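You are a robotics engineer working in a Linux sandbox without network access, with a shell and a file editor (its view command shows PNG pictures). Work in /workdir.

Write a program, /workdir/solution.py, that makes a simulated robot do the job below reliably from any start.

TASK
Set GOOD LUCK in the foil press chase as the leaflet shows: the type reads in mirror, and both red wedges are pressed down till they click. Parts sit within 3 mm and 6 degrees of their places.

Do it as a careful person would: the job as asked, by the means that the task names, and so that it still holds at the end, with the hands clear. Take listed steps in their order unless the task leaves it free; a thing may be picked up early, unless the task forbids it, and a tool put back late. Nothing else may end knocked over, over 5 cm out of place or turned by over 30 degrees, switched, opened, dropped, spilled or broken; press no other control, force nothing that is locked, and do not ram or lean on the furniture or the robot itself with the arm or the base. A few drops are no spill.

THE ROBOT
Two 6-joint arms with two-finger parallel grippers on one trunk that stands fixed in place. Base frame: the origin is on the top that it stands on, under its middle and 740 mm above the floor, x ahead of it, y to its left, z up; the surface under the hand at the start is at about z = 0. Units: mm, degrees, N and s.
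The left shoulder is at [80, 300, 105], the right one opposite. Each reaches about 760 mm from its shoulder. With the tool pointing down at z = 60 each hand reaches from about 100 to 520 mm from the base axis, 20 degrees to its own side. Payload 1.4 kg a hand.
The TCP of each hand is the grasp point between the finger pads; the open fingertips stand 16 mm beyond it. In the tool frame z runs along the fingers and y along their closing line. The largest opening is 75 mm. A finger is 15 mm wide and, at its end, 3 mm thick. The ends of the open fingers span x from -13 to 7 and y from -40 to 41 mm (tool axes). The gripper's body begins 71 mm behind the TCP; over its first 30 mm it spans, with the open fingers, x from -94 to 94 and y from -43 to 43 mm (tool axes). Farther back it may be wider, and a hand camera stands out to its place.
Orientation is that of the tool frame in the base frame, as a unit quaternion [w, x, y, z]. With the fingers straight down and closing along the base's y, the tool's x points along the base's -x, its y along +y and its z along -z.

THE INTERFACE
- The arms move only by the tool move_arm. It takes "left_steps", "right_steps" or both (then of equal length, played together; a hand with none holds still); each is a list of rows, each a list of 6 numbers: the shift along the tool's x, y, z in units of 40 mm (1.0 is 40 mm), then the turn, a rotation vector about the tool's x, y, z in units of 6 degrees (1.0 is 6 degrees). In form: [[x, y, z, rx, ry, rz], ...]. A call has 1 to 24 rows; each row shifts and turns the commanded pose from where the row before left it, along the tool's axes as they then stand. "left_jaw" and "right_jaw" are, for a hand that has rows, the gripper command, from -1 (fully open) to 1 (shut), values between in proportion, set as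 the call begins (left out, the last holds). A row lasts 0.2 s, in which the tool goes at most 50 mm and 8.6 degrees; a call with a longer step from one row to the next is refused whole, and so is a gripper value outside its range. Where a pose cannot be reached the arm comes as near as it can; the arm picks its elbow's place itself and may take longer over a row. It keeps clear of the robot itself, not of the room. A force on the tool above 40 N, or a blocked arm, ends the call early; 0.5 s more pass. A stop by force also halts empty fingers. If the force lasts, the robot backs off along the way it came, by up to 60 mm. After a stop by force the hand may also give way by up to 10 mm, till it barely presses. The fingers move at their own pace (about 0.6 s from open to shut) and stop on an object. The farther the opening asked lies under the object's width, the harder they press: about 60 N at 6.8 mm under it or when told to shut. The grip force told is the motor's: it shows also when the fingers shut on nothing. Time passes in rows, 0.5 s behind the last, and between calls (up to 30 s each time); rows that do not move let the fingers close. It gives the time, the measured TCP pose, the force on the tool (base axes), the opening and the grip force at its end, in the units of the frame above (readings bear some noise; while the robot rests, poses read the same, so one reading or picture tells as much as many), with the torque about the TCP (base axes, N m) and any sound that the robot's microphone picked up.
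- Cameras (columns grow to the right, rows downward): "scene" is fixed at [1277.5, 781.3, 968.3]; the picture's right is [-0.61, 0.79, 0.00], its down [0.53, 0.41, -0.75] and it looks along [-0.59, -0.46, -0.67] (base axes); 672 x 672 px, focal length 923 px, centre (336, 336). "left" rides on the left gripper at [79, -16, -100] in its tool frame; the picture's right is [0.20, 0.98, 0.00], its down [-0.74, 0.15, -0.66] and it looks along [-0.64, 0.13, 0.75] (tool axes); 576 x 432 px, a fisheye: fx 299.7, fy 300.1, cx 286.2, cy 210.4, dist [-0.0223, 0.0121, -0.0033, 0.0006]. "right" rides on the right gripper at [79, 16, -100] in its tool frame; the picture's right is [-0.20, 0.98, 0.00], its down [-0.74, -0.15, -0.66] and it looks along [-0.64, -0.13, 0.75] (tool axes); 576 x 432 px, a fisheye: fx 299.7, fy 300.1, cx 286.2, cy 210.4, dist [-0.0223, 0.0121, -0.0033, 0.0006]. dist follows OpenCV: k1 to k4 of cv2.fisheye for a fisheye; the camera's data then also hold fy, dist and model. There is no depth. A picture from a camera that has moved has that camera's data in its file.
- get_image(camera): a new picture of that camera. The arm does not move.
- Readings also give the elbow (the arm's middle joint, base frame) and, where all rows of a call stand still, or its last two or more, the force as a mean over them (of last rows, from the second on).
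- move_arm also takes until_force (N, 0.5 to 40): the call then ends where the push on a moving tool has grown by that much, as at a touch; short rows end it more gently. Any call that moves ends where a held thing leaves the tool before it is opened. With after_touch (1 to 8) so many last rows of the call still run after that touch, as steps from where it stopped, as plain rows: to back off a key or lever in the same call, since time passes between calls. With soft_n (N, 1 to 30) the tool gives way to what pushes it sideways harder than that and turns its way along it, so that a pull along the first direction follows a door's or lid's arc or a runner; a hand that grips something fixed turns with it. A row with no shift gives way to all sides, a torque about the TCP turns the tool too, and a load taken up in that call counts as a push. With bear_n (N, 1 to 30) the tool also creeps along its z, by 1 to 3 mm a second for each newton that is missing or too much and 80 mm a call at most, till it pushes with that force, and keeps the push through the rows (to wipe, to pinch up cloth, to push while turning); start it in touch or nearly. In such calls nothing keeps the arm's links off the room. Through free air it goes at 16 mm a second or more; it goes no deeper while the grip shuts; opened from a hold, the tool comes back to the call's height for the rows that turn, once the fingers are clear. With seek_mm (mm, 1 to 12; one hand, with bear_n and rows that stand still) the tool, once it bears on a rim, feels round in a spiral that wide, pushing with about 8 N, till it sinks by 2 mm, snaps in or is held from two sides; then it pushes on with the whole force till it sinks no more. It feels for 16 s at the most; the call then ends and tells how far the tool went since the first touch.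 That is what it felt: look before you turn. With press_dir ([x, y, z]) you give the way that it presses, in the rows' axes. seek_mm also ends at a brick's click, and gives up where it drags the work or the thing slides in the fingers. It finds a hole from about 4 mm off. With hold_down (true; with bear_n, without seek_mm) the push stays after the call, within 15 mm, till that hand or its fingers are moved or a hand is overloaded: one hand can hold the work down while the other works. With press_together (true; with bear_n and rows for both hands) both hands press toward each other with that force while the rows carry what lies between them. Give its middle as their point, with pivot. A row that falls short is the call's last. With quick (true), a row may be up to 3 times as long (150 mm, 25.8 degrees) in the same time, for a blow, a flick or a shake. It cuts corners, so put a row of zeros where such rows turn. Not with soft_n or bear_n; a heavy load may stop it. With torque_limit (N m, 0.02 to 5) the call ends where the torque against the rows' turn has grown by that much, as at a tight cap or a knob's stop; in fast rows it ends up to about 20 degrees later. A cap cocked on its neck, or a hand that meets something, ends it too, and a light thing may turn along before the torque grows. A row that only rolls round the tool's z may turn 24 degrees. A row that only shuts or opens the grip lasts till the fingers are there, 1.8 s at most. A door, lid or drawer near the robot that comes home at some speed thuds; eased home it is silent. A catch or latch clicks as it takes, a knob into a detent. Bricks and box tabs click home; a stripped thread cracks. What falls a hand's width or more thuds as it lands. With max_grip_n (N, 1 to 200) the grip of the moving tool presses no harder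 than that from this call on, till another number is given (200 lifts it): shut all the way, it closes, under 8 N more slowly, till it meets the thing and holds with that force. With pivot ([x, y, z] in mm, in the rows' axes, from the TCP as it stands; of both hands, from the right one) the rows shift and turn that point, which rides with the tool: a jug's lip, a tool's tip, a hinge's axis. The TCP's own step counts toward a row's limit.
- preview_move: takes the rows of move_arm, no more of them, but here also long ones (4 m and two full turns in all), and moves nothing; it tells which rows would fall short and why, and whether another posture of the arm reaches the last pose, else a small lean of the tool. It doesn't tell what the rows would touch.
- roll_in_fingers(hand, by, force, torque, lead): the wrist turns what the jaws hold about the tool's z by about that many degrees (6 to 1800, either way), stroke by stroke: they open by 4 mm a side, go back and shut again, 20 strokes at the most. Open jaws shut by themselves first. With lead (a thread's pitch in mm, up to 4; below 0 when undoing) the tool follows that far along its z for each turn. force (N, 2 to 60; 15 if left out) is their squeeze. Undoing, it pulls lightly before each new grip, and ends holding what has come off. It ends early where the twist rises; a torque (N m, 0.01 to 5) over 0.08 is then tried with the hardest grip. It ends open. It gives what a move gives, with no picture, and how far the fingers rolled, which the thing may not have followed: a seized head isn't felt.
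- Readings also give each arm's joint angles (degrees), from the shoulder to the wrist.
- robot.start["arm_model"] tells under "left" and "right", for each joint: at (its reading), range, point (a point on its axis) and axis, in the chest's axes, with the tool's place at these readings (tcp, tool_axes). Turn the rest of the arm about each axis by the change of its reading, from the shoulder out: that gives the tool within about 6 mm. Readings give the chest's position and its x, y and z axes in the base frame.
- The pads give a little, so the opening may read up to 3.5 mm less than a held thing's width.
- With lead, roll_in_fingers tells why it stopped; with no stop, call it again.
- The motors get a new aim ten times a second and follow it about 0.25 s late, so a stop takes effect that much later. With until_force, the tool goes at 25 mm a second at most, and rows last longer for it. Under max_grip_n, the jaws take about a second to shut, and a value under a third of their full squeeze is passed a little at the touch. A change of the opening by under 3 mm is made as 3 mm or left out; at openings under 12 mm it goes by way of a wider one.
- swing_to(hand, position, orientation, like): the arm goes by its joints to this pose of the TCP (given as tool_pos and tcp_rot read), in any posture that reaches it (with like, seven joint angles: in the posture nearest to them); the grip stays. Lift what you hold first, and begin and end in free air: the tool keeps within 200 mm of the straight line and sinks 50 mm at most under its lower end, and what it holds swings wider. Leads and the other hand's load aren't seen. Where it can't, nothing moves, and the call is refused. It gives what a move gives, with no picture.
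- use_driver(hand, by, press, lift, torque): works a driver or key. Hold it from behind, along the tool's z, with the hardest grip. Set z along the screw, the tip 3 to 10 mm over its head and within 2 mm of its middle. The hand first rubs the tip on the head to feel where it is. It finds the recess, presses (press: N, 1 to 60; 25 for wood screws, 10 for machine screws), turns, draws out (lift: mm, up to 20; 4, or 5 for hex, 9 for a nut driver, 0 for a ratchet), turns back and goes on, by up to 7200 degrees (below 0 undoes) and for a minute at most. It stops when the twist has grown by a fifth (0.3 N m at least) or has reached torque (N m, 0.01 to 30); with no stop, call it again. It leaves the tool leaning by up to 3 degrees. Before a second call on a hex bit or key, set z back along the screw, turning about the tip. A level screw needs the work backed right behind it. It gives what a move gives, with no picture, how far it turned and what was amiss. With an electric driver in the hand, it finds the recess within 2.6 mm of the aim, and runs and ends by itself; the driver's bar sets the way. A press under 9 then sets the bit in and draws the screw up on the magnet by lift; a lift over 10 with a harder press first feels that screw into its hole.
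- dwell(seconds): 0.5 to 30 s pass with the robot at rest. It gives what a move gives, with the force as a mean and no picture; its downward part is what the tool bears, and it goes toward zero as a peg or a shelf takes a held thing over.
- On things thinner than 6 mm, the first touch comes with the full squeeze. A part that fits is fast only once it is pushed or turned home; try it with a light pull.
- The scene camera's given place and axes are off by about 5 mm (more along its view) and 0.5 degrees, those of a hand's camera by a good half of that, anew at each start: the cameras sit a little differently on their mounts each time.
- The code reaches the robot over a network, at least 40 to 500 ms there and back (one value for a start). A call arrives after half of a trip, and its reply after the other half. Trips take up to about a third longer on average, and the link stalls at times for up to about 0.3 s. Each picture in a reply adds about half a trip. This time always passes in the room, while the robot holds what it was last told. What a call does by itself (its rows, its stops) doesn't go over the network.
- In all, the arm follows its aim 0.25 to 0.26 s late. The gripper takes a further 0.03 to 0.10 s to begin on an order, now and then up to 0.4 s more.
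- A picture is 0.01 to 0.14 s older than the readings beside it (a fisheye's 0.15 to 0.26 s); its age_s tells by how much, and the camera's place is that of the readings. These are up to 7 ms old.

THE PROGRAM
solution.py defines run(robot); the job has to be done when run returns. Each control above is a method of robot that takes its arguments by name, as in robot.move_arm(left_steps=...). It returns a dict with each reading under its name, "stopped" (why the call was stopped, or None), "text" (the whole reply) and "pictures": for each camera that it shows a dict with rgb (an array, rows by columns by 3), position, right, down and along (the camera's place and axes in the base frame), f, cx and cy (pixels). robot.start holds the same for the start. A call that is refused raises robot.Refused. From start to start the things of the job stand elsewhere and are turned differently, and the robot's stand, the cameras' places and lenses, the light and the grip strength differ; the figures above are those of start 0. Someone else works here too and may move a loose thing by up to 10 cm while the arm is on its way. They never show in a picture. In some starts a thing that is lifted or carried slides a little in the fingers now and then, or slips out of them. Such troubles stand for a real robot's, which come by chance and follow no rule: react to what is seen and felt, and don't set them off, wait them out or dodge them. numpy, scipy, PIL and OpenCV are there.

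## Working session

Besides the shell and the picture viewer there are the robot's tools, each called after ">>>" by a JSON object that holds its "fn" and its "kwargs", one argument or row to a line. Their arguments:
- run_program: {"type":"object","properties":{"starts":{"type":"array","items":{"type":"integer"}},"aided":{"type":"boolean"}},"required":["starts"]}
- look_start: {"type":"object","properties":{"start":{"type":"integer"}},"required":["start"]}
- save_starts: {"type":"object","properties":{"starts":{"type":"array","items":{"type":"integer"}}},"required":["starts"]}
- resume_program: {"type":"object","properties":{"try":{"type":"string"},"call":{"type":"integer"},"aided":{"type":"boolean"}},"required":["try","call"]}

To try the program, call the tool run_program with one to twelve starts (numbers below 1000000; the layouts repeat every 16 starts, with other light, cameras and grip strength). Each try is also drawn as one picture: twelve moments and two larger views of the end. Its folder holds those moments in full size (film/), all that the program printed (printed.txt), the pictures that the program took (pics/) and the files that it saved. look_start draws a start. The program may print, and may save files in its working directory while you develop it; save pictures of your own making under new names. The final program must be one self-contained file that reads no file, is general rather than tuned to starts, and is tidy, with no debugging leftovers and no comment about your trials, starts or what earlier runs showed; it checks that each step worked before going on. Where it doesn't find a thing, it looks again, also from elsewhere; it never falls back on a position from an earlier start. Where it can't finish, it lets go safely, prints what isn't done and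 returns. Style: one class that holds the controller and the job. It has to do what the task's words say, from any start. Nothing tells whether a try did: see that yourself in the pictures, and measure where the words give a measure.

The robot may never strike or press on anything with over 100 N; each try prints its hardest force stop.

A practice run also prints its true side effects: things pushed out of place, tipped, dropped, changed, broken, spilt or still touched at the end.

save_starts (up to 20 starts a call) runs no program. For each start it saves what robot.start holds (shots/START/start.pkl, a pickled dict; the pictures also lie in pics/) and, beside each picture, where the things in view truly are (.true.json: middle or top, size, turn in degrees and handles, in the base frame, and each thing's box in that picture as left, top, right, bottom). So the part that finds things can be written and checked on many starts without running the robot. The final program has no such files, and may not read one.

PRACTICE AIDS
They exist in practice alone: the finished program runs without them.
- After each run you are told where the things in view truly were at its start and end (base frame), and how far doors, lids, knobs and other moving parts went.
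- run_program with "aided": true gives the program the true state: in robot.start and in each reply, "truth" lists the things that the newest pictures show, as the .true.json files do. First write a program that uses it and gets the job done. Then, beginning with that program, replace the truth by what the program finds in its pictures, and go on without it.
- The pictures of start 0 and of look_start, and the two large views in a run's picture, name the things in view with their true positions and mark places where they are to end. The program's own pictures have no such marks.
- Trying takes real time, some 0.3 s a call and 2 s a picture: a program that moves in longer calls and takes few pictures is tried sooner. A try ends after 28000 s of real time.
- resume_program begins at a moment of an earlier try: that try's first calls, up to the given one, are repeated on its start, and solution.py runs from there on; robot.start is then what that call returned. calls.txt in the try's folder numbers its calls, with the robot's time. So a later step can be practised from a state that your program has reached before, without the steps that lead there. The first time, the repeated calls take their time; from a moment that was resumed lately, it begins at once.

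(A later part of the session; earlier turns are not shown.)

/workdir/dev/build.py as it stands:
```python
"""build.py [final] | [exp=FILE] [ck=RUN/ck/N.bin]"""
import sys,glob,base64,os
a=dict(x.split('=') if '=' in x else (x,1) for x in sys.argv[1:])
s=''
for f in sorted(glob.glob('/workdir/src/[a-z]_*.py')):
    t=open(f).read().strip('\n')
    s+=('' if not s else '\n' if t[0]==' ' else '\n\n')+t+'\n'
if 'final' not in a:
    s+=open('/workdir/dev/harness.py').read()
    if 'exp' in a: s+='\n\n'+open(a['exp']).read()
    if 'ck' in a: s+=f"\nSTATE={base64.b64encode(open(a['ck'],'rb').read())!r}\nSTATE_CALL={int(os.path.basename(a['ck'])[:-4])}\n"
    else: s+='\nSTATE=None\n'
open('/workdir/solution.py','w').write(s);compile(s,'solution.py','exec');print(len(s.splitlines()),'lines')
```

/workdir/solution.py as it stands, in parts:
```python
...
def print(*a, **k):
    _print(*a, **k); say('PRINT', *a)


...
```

```bash
cd /workdir && cat src/g_plan2.py
```

```text
    def choose(self, name, seat):
        """The part of this name that is easiest to set, or that lies in the way, and its next move if it has one."""
        parts = [part for part in self.loose(name) if part.where == "chase"] or self.loose(name)
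        for skew in (0, 15, -15, 30, -30, 42, -42):
            for _ in range(6):
                moves = [(part, self.plan(part, seat, skew)) for part in parts]
                moves = [(part, move) for part, move in moves if move]
                if not moves:
                    break
                part, move = min(moves, key=lambda pair: pair[1].count)
                ends = self.grasp_pose(part, move), move.goal @ move.grasp
                if all(self.would_reach(move.hand, tool) for tool in ends):
                    return part, move
        return parts[0], None

    def grasp_pose(self, part, move):
        return skewed(self.pose_of(part) @ move.grasp, move.skew)

    def can_work(self, hand, tool, opening, room, spare=0.0, least=2.0):
        """Whether a hand can come down to a pose, for its joints and for the room."""
        joints = joints_to_read(hand, np.array([tool, above(tool, LIFT)]), self.errors(hand))
        return (hand in self.outlook and leeway(joints).min() > least and not self.is_cut_off(hand, joints[0])
                and self.is_free(hand, tool, opening, room, spare))

    # ------------------------------------------------------------ handling

    def glide(self, hand, *poses, step=8.0, force=NONE):
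        """Leads the tool along straight lines through true poses."""
        return self.send(hand, [self.read_as(hand, pose, force) for pose in poses], step)

    def settle(self, hand, pose):
        """Leads the tool to a pose in free air, anew while friction leaves it off. Tells whether it followed."""
        for _ in range(3):
            if gap(self.tool(hand), pose)[0] > 1.6:
                self.glide(hand, pose)
                if not self.arrived(hand):
                    return False
        return True

    def lead(self, part, *poses, **options):
        """Leads a held part through poses."""
        return self.glide(part.where, *[pose @ invert(part.local) for pose in poses], **options)

    def rise(self, hand):
        self.glide(hand, above(self.tool(hand), LIFT))
        self.arrived(hand)

    def grip(self, part, move):
        """Shuts the fingers on a loose part. Tells whether they have it."""
        hand, opening = move.hand, move.width + GAPE + abs(move.skew) / 2
        planned = self.grasp_pose(part, move)

        def stayed():
            return self.knows(part) and max(gap(planned, self.grasp_pose(part, move))) < 10

        self.travel(hand, above(planned, LIFT), opening)
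        if self.look(hand, True, part) is not part.seen and part.where == "chase":
            self.forget(part)
        if stayed() and part.name in TYPE and not part.face and not part.sure:
            self.inspect(part)
            return False
        if not (stayed() and self.can_work(hand, self.grasp_pose(part, move), opening, self.room(hand, part), -2.5, 0)):
            return False
        self.glide(hand, self.grasp_pose(part, move))
        if not self.arrived(hand):
            self.forbid(hand, planned)
            raise RuntimeError("the hand did not get down")
        for _ in range(3):
            self.look(hand, False, part)
            if not stayed() or gap(self.tool(hand), self.grasp_pose(part, move))[0] < 1.6:
                break
            self.settle(hand, self.grasp_pose(part, move))
        if stayed():
            self.set_jaw(hand, 0)
        if not stayed() or not self.grips(hand, move.width):
            self.set_jaw(hand, opening)
            self.forget(part)
            self.rise(hand)
            return False
        miss = untwist(invert(self.tool(hand) @ shift(z=PAD)) @ self.grasp_pose(part, move) @ shift(z=PAD))
        part.grip = part.local = about(PAD * Z, twist(miss * [1, 0, 1, 0, 1, 0])) @ invert(move.grasp)
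        part.where, part.width, self.held[hand] = hand, move.width, part
        return True

    def bring(self, part, pose):
        """Carries a held part to well above a pose, and looks."""
        self.travel(part.where, above(pose @ invert(part.local), LIFT))
        self.look(part.where)

    def release(self, part, gape):
        """Takes the push off a held part, and opens the fingers by the gape."""
        hand = part.where
        self.glide(hand, self.tool(hand))
        self.held[hand] = None
        self.set_jaw(hand, part.width + gape)

    def landing(self, part, rest, room, most):
        """Where to let go of a held part for it to come to this rest: tipped by a little, if the hand needs that."""
        grasp = invert(part.local)
        axis = (rest @ grasp)[:3, 1]
        for angle in (0, 3, -3, 6, -6, 10, -10, 20, -20, 35, -35) if abs(axis[2]) < 0.4 else ():
            pose = tipped(part.shape, rest, axis, angle)
            if abs(angle) <= most and self.can_work(part.where, pose @ grasp, part.width + GAPE, room, -0.7, 1):
                return pose
        return None

    def set_down(self, part, rest, most=10):
        """Puts a held part on the bench."""
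        hand = part.where
        pose = self.landing(part, rest, self.room(hand, parked=True), most)
        self.bring(part, rest if pose is None else pose)
        pose = self.landing(part, rest, self.room(hand), most)
        if pose is None:
            raise RuntimeError("no room to put it down")
        self.lead(part, shift(z=8) @ pose)
        self.lead(part, pose, step=4, force=-1.5 * Z)
        self.leave(part, 2 + gap(pose, rest)[1] / 4)

    def leave(self, part, doubt):
        """Lets go of a part that stands on the bench, and looks where it is. A letter that had toppled is read anew."""
        hand, landed, toppled = part.where, self.pose_of(part), part.name in TYPE and part.face
        self.release(part, GAPE)
        self.lay(part, landed, doubt)
        self.rise(hand)
        if toppled:
            self.forget(part)
        self.look(hand, True, None if toppled else part)

    def put_aside(self, part):
        """Puts a held part down wherever its hand can, upright if it can."""
        hand, room, spots = part.where, self.room(part.where, parked=True), self.free_spots(part)
        now = self.pose_of(part)
        for faces, most in (([0], 6), ([part.face, place_of(part.shape, now)[0]], 10), (range(len(FACES)), 35)):
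            rests = [lying(part.shape, face, np.r_[spot[:2], yaw]) for face in faces for spot in spots
                     for yaw in range(0, 360, 30)]
            for rest in sorted(rests, key=lambda rest: sum(gap(now, rest))):
                pose = self.landing(part, rest, room, most)
                if pose is not None and self.would_reach(hand, pose @ invert(part.local)):
                    return self.set_down(part, rest, most + 5)
        raise RuntimeError(f"no place for the {part.name}")

    # ------------------------------------------------------------ drawing a part in

    def free_strokes(self, part, way, bends):
        """The strokes, this way or bent off it, in which a part can be drawn along without meeting a thing."""
        room = self.room("left", part, parked=True)
        room.planes = room.planes[1:]
        alongs = (-55, 0, 55) if part.name == "bar" else (0,)
        points = carry(self.pose_of(part), [part.shape.middle + along * X for along in alongs])
        strokes = [carry(turn(Z, bend), way) for bend in bends]
        return [stroke for stroke in strokes if clearance(np.array(
            [np.r_[(point + share * stroke)[:2], 5, 17] for point in points for share in (0.3, 0.65, 1)]), room) > 0]

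    def first_stroke(self, hand, tool, opening, room, strokes):
        """The first of the strokes that a hand can make from a pose, or None."""
        for stroke in strokes if self.can_work(hand, tool, opening, room, 0, 1.5) else ():
            if (all(self.can_work(hand, shift(*share * stroke) @ tool, opening, room) for share in (0.5, 1))
                    and self.would_reach(hand, tool)):
                return stroke
        return None

    def plan_nip(self, part, hand):
        """A slight hold on a part and a stroke towards the chase, or None."""
        pose, room = self.pose_of(part), self.room(hand, part, parked=True)
        inward = unit((self.middle_of(self.chase) - self.middle_of(part)) * [1, 1, 0])
        strokes = self.free_strokes(part, DRAG * inward, (0, 25, -25, 50, -50, 85, -85))
        draws = self.random.uniform(-1, 1, (12000, 7))
        for spread in (0.2, 0.1, 0.05, 0.03, 0.02, 0.02):
            nips = make_nips(part.shape, part.face, draws)
            tools = skewed(pose @ nips.poses, nips.skews)
            spare = leeway(joints_to_read(hand, np.array([tools, above(tools, LIFT)]), self.errors(hand))).min(0)
            faults = nips.faults + (1.6 - spare).clip(0)
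            if sum(faults == 0) > 1000:
                break
            best = draws[np.argsort(faults, kind="stable")[:300]]
            draws = self.random.normal(np.tile(best, (40, 1)), spread).clip(-1, 1)
        costs = nips.costs + (10 - spare).clip(0) / 4
        for index in sorted(np.nonzero(faults == 0)[0][:1500], key=costs.__getitem__):
            width, skew = nips.widths[index], nips.skews[index]
            stroke = self.first_stroke(hand, tools[index], width + GAPE + abs(skew) / 2, room, strokes)
            if stroke is not None:
                return Record(hand=hand, grasp=nips.poses[index], width=width, skew=skew, stroke=stroke)
        return None

    def nip(self, part, move):
        """Draws a part along between the fingertips."""
        if self.grip(part, move):
            self.glide(move.hand, shift(*move.stroke + Z) @ self.tool(move.hand))
            self.leave(part, 5)
        else:
            self.misses += 1

    def plan_rake(self, part, hand):
        """A pose that hooks the shut fingertips over a part's far edge and a stroke towards the arm, or None."""
        middle, room = self.middle_of(part), self.room(hand, part, parked=True)
        outward = unit((middle - ROOT[hand]) * [1, 1, 0])
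        far = min(18, max((carry(self.pose_of(part), part.shape.solids[0].corners) - middle) @ outward))
        strokes = self.free_strokes(part, -RAKE * outward, (0, 20, -20))
        for beyond, lean, roll, yaw in product((6, 3), range(45, 71, 5), (90, -90), (0, 20, -20)):
            tips = shift(*middle[:2], 2 * middle[2] - 1) @ turn(Z, heading(outward)) @ shift(far + beyond)
            tool = tips @ turn(Z, yaw) @ turn(Y, -lean) @ turn(Z, roll) @ DOWN @ shift(0, -3 * np.sign(roll), -TIP)
            stroke = self.first_stroke(hand, tool, 0, room, strokes)
            if stroke is not None:
                return Record(hand=hand, tool=tool, stroke=stroke)
        return None

    def rake(self, part, move):
        """Draws a part along under the hooked fingertips, till they slide off it. It is then sought afresh."""
        hand, planned = move.hand, self.middle_of(part)
        self.travel(hand, above(move.tool, LIFT), 0)
        self.look(hand, True, part)
        moved = self.middle_of(part) - planned
        if not self.knows(part) or np.linalg.norm(moved) > 10:
            return
        self.settle(hand, shift(*moved + 9 * Z) @ move.tool)
        for share in np.linspace(0, 1, 5):
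            tool = shift(*moved + share * move.stroke) @ move.tool
            if self.glide(hand, tool, step=4, force=-4 * Z) or self.tool(hand)[2, 3] < tool[2, 3] - 9:
                self.misses += 1
                break
        self.lay(part, shift(*share * move.stroke) @ self.pose_of(part))
        self.forget(part)
        self.glide(hand, shift(z=9) @ tool)
        self.rise(hand)

    def drag(self, part):
        """Draws a part that no hand can take up to where one can; each miss changes the means that is tried first."""
        means = [(self.plan_nip, self.nip), (self.plan_rake, self.rake)][::(-1) ** self.misses]
        hands = sorted(SIDE, key=lambda hand: np.linalg.norm(self.middle_of(part) - ROOT[hand]))
        for (plan, act), hand in product(means, hands):
            move = plan(part, hand)
            if move:
                return act(part, move)
        self.dead_ends = {hand: [] for hand in SIDE}
        self.forget(part)
        raise RuntimeError("it is out of reach")

    # ------------------------------------------------------------ in the chase

    def facing(self, part, pose):
        """Half a turn for a part that serves either way round and points against the chase's x."""
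        return turn(Z, 180 * (part.name in TWO_WAY and pose[:3, 0] @ self.pose_of(self.chase)[:3, 0] < 0))

    def offset(self, part, seat):
        """How far a part is from its seat, in the chase's axes."""
        pose = self.pose_of(part)
        return untwist(invert(self.pose_of(self.chase) @ seat) @ pose @ self.facing(part, pose))

    def row_end(self, seat):
        """How far the row of a seat is filled."""
        return min([part.local[0, 3] - part.shape.size[0] / 2 for part in self.parts
                    if part.seat is not None and part.seat[1, 3] == seat[1, 3]], default=POCKET[0])

    def stages(self, part, seat, attempt):
        """A part's way into its seat: the stages that get it between the walls, and those that get it home.

        Each is an offset from the seat (along the row, outwards, up), a roll, pitch and yaw, and a push.
        The part goes in tilted, low edge first, and that edge is led against the wall before it comes level.
        The bar goes in end by end, and is then pushed to and fro: unless both notches hold it, it rides up or off."""
        depth, level = RIM - FLOOR, (0, 0, 0, 0, 0, 0)
        if part.name == "bar":
            x, inside = (-3, -4.2, -1.8)[attempt], -3 - attempt / 2
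            entry = [(stage, (0, 0, 0)) for stage in (
                (x, inside, depth + 3, 8, 5.5, 0), (x, inside, 5, 8, 5.5, 0), (5, 5, 4, 8, 5.5, 0), (4, 3, 1, 4, 5, 0),
                (4, 1.5, 1, 4, 1, 1.5), (4, 2, 0, 4, 0, -1.5), (3, 0, -1, 0, -1, 1))]
            return entry + [(level, (2, 0, -3)), (level, (-2.5, 0, -1.5))], [(level, (0.5, 0, -2))]
        touch, inside = self.row_end(seat) - seat[0, 3] - part.shape.size[0] / 2, -4.0 - attempt / 2
        x = (0.3, -1.2, 1.8)[attempt] if part.name == "wedge" else min(touch, 0) - 4.5 - attempt
        entry = [((x, inside, depth + 4.5, 7, 0, 0), (0, 0, 0)), ((x, inside, depth - 1.5, 7, 0, 0), (0, 0, -2)),
                 ((x, 0.5, depth - 2, 7, 0, 0), (0, 3 + attempt / 2, -2)), ((x, 0, depth - 6, 4, 0, 0), (0, 1, -2.5)),
                 ((x, 0, 0, 0, 0, 0), (0, 0, -2))]
        if part.name == "wedge":
            beside = ((x - 2, inside, depth + 4.5, 7, 0, 0), (0, 0, 0))
            return [beside] + entry + [((0.3, 0, 0, 0, 0, 0), (0, 0, -5))], []
        return entry, [(level, (3, 0, -0.5)), (level, (1, 0, -1.5))]

    def enter(self, part, seat, attempt):
        """Leads a held part from above into its seat. Tells whether it got there."""
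        hand, side, way = part.where, np.sign(seat[1, 3]) or 1, self.facing(part, self.pose_of(part))
        pivot = np.array([1, side, 0]) * part.shape.size / 2 * (part.name == "bar")
        entry, home = self.stages(part, seat, attempt)

        def pose_at(x, y, z, roll, pitch, yaw):
            tilt = turn(Z, side * yaw) @ turn(Y, pitch) @ turn(X, -side * roll)
            return self.pose_of(self.chase) @ seat @ shift(x, side * y, z) @ about(pivot, tilt) @ way

        def go_through(stages):
            for stage, (along, outwards, up) in stages:
                force = self.pose_of(self.chase)[:3, :3] @ (along, side * outwards, up)
                self.lead(part, pose_at(*stage), step=2.5, force=force)

        self.lead(part, shift(z=13) @ pose_at(*entry[0][0]), pose_at(*entry[0][0]))
        self.arrived(hand)
        self.look(hand, False)
        self.settle(hand, pose_at(*entry[0][0]) @ invert(part.local))
        go_through(entry[1:])
        along, across, up = self.offset(part, seat)[:3]
        highest = {"bar": 1.8 + 0.6 * attempt, "wedge": 4.5}.get(part.name, 3.5)
        if up > highest or abs(across) > 3 or part.name == "bar" and abs(along) > 5.5:
            return False
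        go_through(home)
        if part.name == "wedge":
            self.press(hand, self.tool(hand))
        return True

    def press(self, hand, pose):
        """Bears down with the tool at a pose, harder and harder, till a click is heard. Then it eases off."""
        clicks = self.clicks
        for force in range(6, PRESS + 10, 3):
            stopped = self.glide(hand, pose, step=4, force=-force * Z)
            strayed = np.linalg.norm((self.tool(hand) - pose)[:3, 3] / (12, 12, 25)) > 1
            if stopped or strayed or self.clicks > clicks or self.reply[hand + "_wrist_force"][2] > PRESS:
                break
        self.glide(hand, shift(z=0 if self.clicks > clicks else 3) @ self.tool(hand), step=6)

    def is_seated(self, part, seat):
        along, across, up, *turns = self.offset(part, seat)
        return (abs(along) < (4.2 if part.name == "bar" else 7) and abs(across) < 2.5
                and -5.5 < up < {"bar": 2, "wedge": 6.5}.get(part.name, 5)
                and np.abs(turns).max() < (12 if part.name == "spacer" else 8))

    def verify(self, parts, pictures):
        """Looks at set parts till each has shown in its seat, and tells whether all did.

        One that shows only out of its seat is loose again; one that doesn't show at all is lost."""
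        shown = set()

        def all_sit():
            for part in parts:
                if part.seen and not self.is_seated(part, part.seat):
                    shown.add(id(part))
                    part.seen = None
            return all(part.seen for part in parts)

        self.survey(all_sit, np.mean([self.middle_of(part) for part in parts], axis=0), 45, pictures)
        for part in parts:
            if not part.seen:
                part.seat = None
                if id(part) not in shown:
                    self.forget(part)
        return all(part.seen for part in parts)

    def insert(self, part, seat, goal):
        """Sets a held part into the chase, and looks whether it sits, unless a click has told so."""
        hand, clicks = part.where, self.clicks
        self.bring(part, goal)
        over = overhang(part.shape, invert(part.local), self.facing(part, goal)[0, 0])
        if (not self.can_work(hand, goal @ invert(part.local), part.width + RELEASE, self.room(hand), -3.5, 0)
                or over > {"wedge": 0.8, "type": 3.5}.get(part.shape.kind, np.inf)):
            raise RuntimeError("it is held awry")
        for attempt in range(3):
            if self.enter(part, seat, attempt):
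                break
            self.rise(hand)
            self.look(hand)
        else:
            raise RuntimeError("it would not go in")
        local = invert(self.pose_of(self.chase)) @ self.pose_of(part)
        self.release(part, RELEASE)
        part.where, part.local, part.face, part.seat, part.seen = "chase", local, 0, seat, None
        self.rise(hand)
        self.look(hand)
        if self.clicks == clicks and not self.verify([part], 4):
            raise RuntimeError("it was not seen in its seat")

    def lock(self, wedge, attempt):
        """Presses a wedge that has not clicked yet on its middle, with one edge of the shut fingertips."""
        room = {hand: self.room(hand, wedge, parked=True) for hand in SIDE}

        def pose_at(yaw, lean):
            top = wedge.seat @ shift(-0.5, (0, 2.5, -2.5)[attempt], wedge.shape.size[2] + 2)
            edge_of_tips = shift(-6 if lean < 0 else 7.5, 0, -TIP)
            return self.pose_of(self.chase) @ top @ turn(Z, yaw) @ turn(Y, lean) @ DOWN @ edge_of_tips

        for least, lean, hand, yaw in product((12, 4), (-20, -30, 20), (self.working, OTHER[self.working]),
                                              (90, -90, 135, -135, 180, 45, -45, 0)):
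            tool = pose_at(yaw, lean)
            if self.can_work(hand, tool, 0, room[hand], least=least) and self.would_reach(hand, tool):
                break
        else:
            raise RuntimeError("no hand can press it")
        self.travel(hand, above(pose_at(yaw, lean), 25), 0)
        for height in (10, 4):
            self.look(hand, False)
            self.settle(hand, shift(z=height) @ pose_at(yaw, lean))
        self.glide(hand, pose_at(yaw, lean), step=2.5, force=-3 * Z)
        self.press(hand, self.tool(hand))
        self.rise(hand)
```

View /workdir/runs/055_start188/pics/562_right.png

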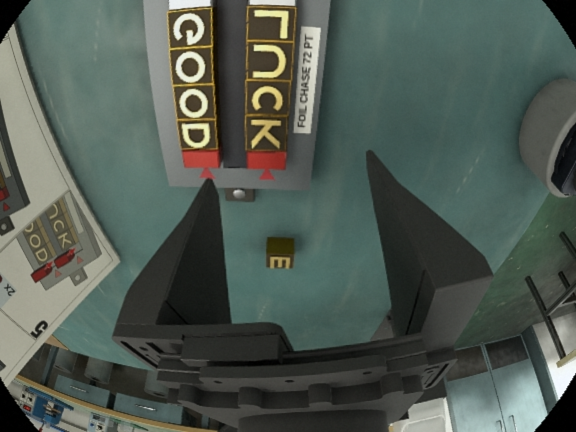

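```bash
cd /workdir && python dev/build.py final && cp solution.py dev/final_056.py && wc -l solution.py && awk 'length>120' solution.py | wc -l && python -c "
import ast,sys
t=ast.parse(open('solution.py').read())
print([n.name for n in t.body if isinstance(n,ast.ClassDef)])
print([ast.dump(n)[:80] for n in t.body if isinstance(n,(ast.Import,ast.ImportFrom))])
" && grep -n "open(\|pickle\|truth\|print(" solution.py | head -20 && sed -n 1,130p solution.py
```

```text
2234 lines
2234 solution.py
0
['TypeSetter']
["Import(names=[alias(name='re')])", "ImportFrom(module='contextlib', names=[alias(name='suppress')], level=0)", "ImportFrom(module='functools', names=[alias(name='cache')], level=0)", "ImportFrom(module='itertools', names=[alias(name='product')], level=0)", "ImportFrom(module='types', names=[alias(name='SimpleNamespace', asname='Record')", "Import(names=[alias(name='cv2')])", "Import(names=[alias(name='numpy', asname='np')])", "ImportFrom(module='scipy.sparse', names=[alias(name='csr_matrix')], level=0)", "ImportFrom(module='scipy.sparse.csgraph', names=[alias(name='dijkstra')], level=", "ImportFrom(module='scipy.spatial', names=[alias(name='ConvexHull')], level=0)", "ImportFrom(module='scipy.spatial.transform', names=[alias(name='Rotation')], lev"]
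2186:                print(f"Trouble with the {name}: {trouble}.")
2206:                print("While drawing back:", trouble)
2226:            print("Stopped:", trouble)
2230:        print("Not done: " + ", ".join(undone) if undone else "GOOD LUCK is set, and both wedges have clicked.")
"""Sets GOOD LUCK in the foil press chase.

The scene camera finds the chase and the leaflet's stand; the hands' cameras find the parts and read
their letters. All are measured by fitting their edges to the pictures, which also shows how far the
arms truly are from their readings. The parts go in in the leaflet's order: the bar, the spacers, the
type, and last the wedges, which are pressed till they click. A part that no hand can take straight
to its seat goes by way of the bench.

Lengths are in mm and angles in degrees; a pose is a 4 x 4 matrix. The chase's frame lies on the
table under its middle, x towards the spacers' end and y away from the label. A part's frame lies
in the middle of its foot, with the axes that it has when it sits in the chase.
"""
import re
from contextlib import suppress
from functools import cache
from itertools import product
from types import SimpleNamespace as Record

import cv2
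import numpy as np
from scipy.sparse import csr_matrix
from scipy.sparse.csgraph import dijkstra
from scipy.spatial import ConvexHull
from scipy.spatial.transform import Rotation

# ---------------------------------------------------------------- poses

X, Y, Z = np.eye(3)


def shift(x=0.0, y=0.0, z=0.0):
    pose = np.eye(4)
    pose[:3, 3] = x, y, z
    return pose


def twist(vector):
    """The pose of a shift (first three numbers) and a rotation vector (last three)."""
    pose = shift(*vector[:3])
    pose[:3, :3] = cv2.Rodrigues(np.radians(np.asarray(vector[3:], float)))[0]
    return pose


def untwist(pose):
    return np.r_[pose[:3, 3], Rotation.from_matrix(pose[:3, :3]).as_rotvec(degrees=True)]


def turn(axis, angle):
    return twist(np.r_[0, 0, 0, axis * angle])


def euler(axes, angles):
    """The poses of one or many sets of Euler angles."""
    poses = np.tile(np.eye(4), angles.shape[:-1] + (1, 1))
    poses[..., :3, :3] = Rotation.from_euler(axes, angles, degrees=True).as_matrix()
    return poses


def invert(pose):
    back = np.eye(4)
    back[:3, :3] = pose[:3, :3].T
    back[:3, 3] = -pose[:3, :3].T @ pose[:3, 3]
    return back


def carry(pose, points):
    return np.asarray(points, float) @ pose[:3, :3].T + pose[:3, 3]


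def about(point, pose):
    """The motion `pose`, made about `point` instead of the origin."""
    return shift(*point) @ pose @ shift(*-np.asarray(point, float))


def unit(vectors):
    return vectors / (np.linalg.norm(vectors, axis=-1, keepdims=True) + 1e-12)


def heading(vector):
    return np.degrees(np.arctan2(vector[1], vector[0]))


def gap(first, second):
    """Distance and angle between two poses."""
    step = untwist(invert(first) @ second)
    return np.linalg.norm(step[:3]), np.linalg.norm(step[3:])


def slopes(function, at, step=1e-3):
    """Value and Jacobian of a function."""
    value = function(at)
    return value, np.stack([(function(at + step * way) - value) / step for way in np.eye(len(at))], -1)


# ---------------------------------------------------------------- arms

SIDE = {"left": 1, "right": -1}
OTHER = {"left": "right", "right": "left"}
ROOT = {hand: np.array([60.0, 300 * side, 0]) for hand, side in SIDE.items()}
LOWEST = np.array([-148, -88, 2, -88, 2, -118])
HIGHEST = np.array([173, 118, 175, 88, 178, 118])
STIFFNESS = np.array([80, 80, 80, 10, 10, 10])           # N m to the radian
UPPER_ARM, FOREARM, WRIST, HAND = 264.0, (245.0, 0, 60.0), 74.0, (44.0, 0, 166.25)
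DOWN = np.diag([-1.0, 1, -1, 1])
TIP = 15.3                               # the fingertips' distance beyond the TCP
WIDEST = 75.0
MOUNT = {"left": twist([78.8, -16.45, -99.95, -34.3, -27.97, 74.73]),
         "right": twist([78.8, 16.45, -99.95, -29.5, -36.3, 96.82])}


def arm_frames(hand, joints):
    """The frames of the upper arm, the forearm, the wrist and the tool."""
    side = SIDE[hand]
    upper = shift(*ROOT[hand]) @ turn(Z, -side * joints[0]) @ shift(20, 0, 105) @ turn(Y, joints[1])
    fore = upper @ shift(z=UPPER_ARM) @ turn(Y, joints[2] - 90)
    wrist = fore @ shift(*FOREARM) @ turn(Y, joints[3] - 90)
    tool = wrist @ shift(z=-WRIST) @ turn(X, side * (joints[4] - 90)) @ turn(Z, side * joints[5]) @ DOWN
    return upper, fore, wrist, tool @ shift(*HAND)


def solve(hand, poses):
    """The joint angles for one pose or many, whatever their limits; too far off, the elbow overstretches."""
    side, axes = SIDE[hand], poses[..., :3, :3] * [-1, 1, -1]
    x, y, z = np.moveaxis(poses[..., :3, 3] - poses[..., :3, :3] @ HAND - ROOT[hand] - 105 * Z, -1, 0)
    swing = np.arctan2(y, x)
    cos, sin = np.cos(swing)[..., None], np.sin(swing)[..., None]
    outward, sideways = cos * axes[..., 0, :] + sin * axes[..., 1, :], cos * axes[..., 1, :] - sin * axes[..., 0, :]
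    pitch = np.arctan2(outward[..., 2], axes[..., 2, 2])
    out, up = np.hypot(x, y) - 20 + WRIST * np.sin(pitch), z + WRIST * np.cos(pitch)
    fore = np.linalg.norm(FOREARM)
```

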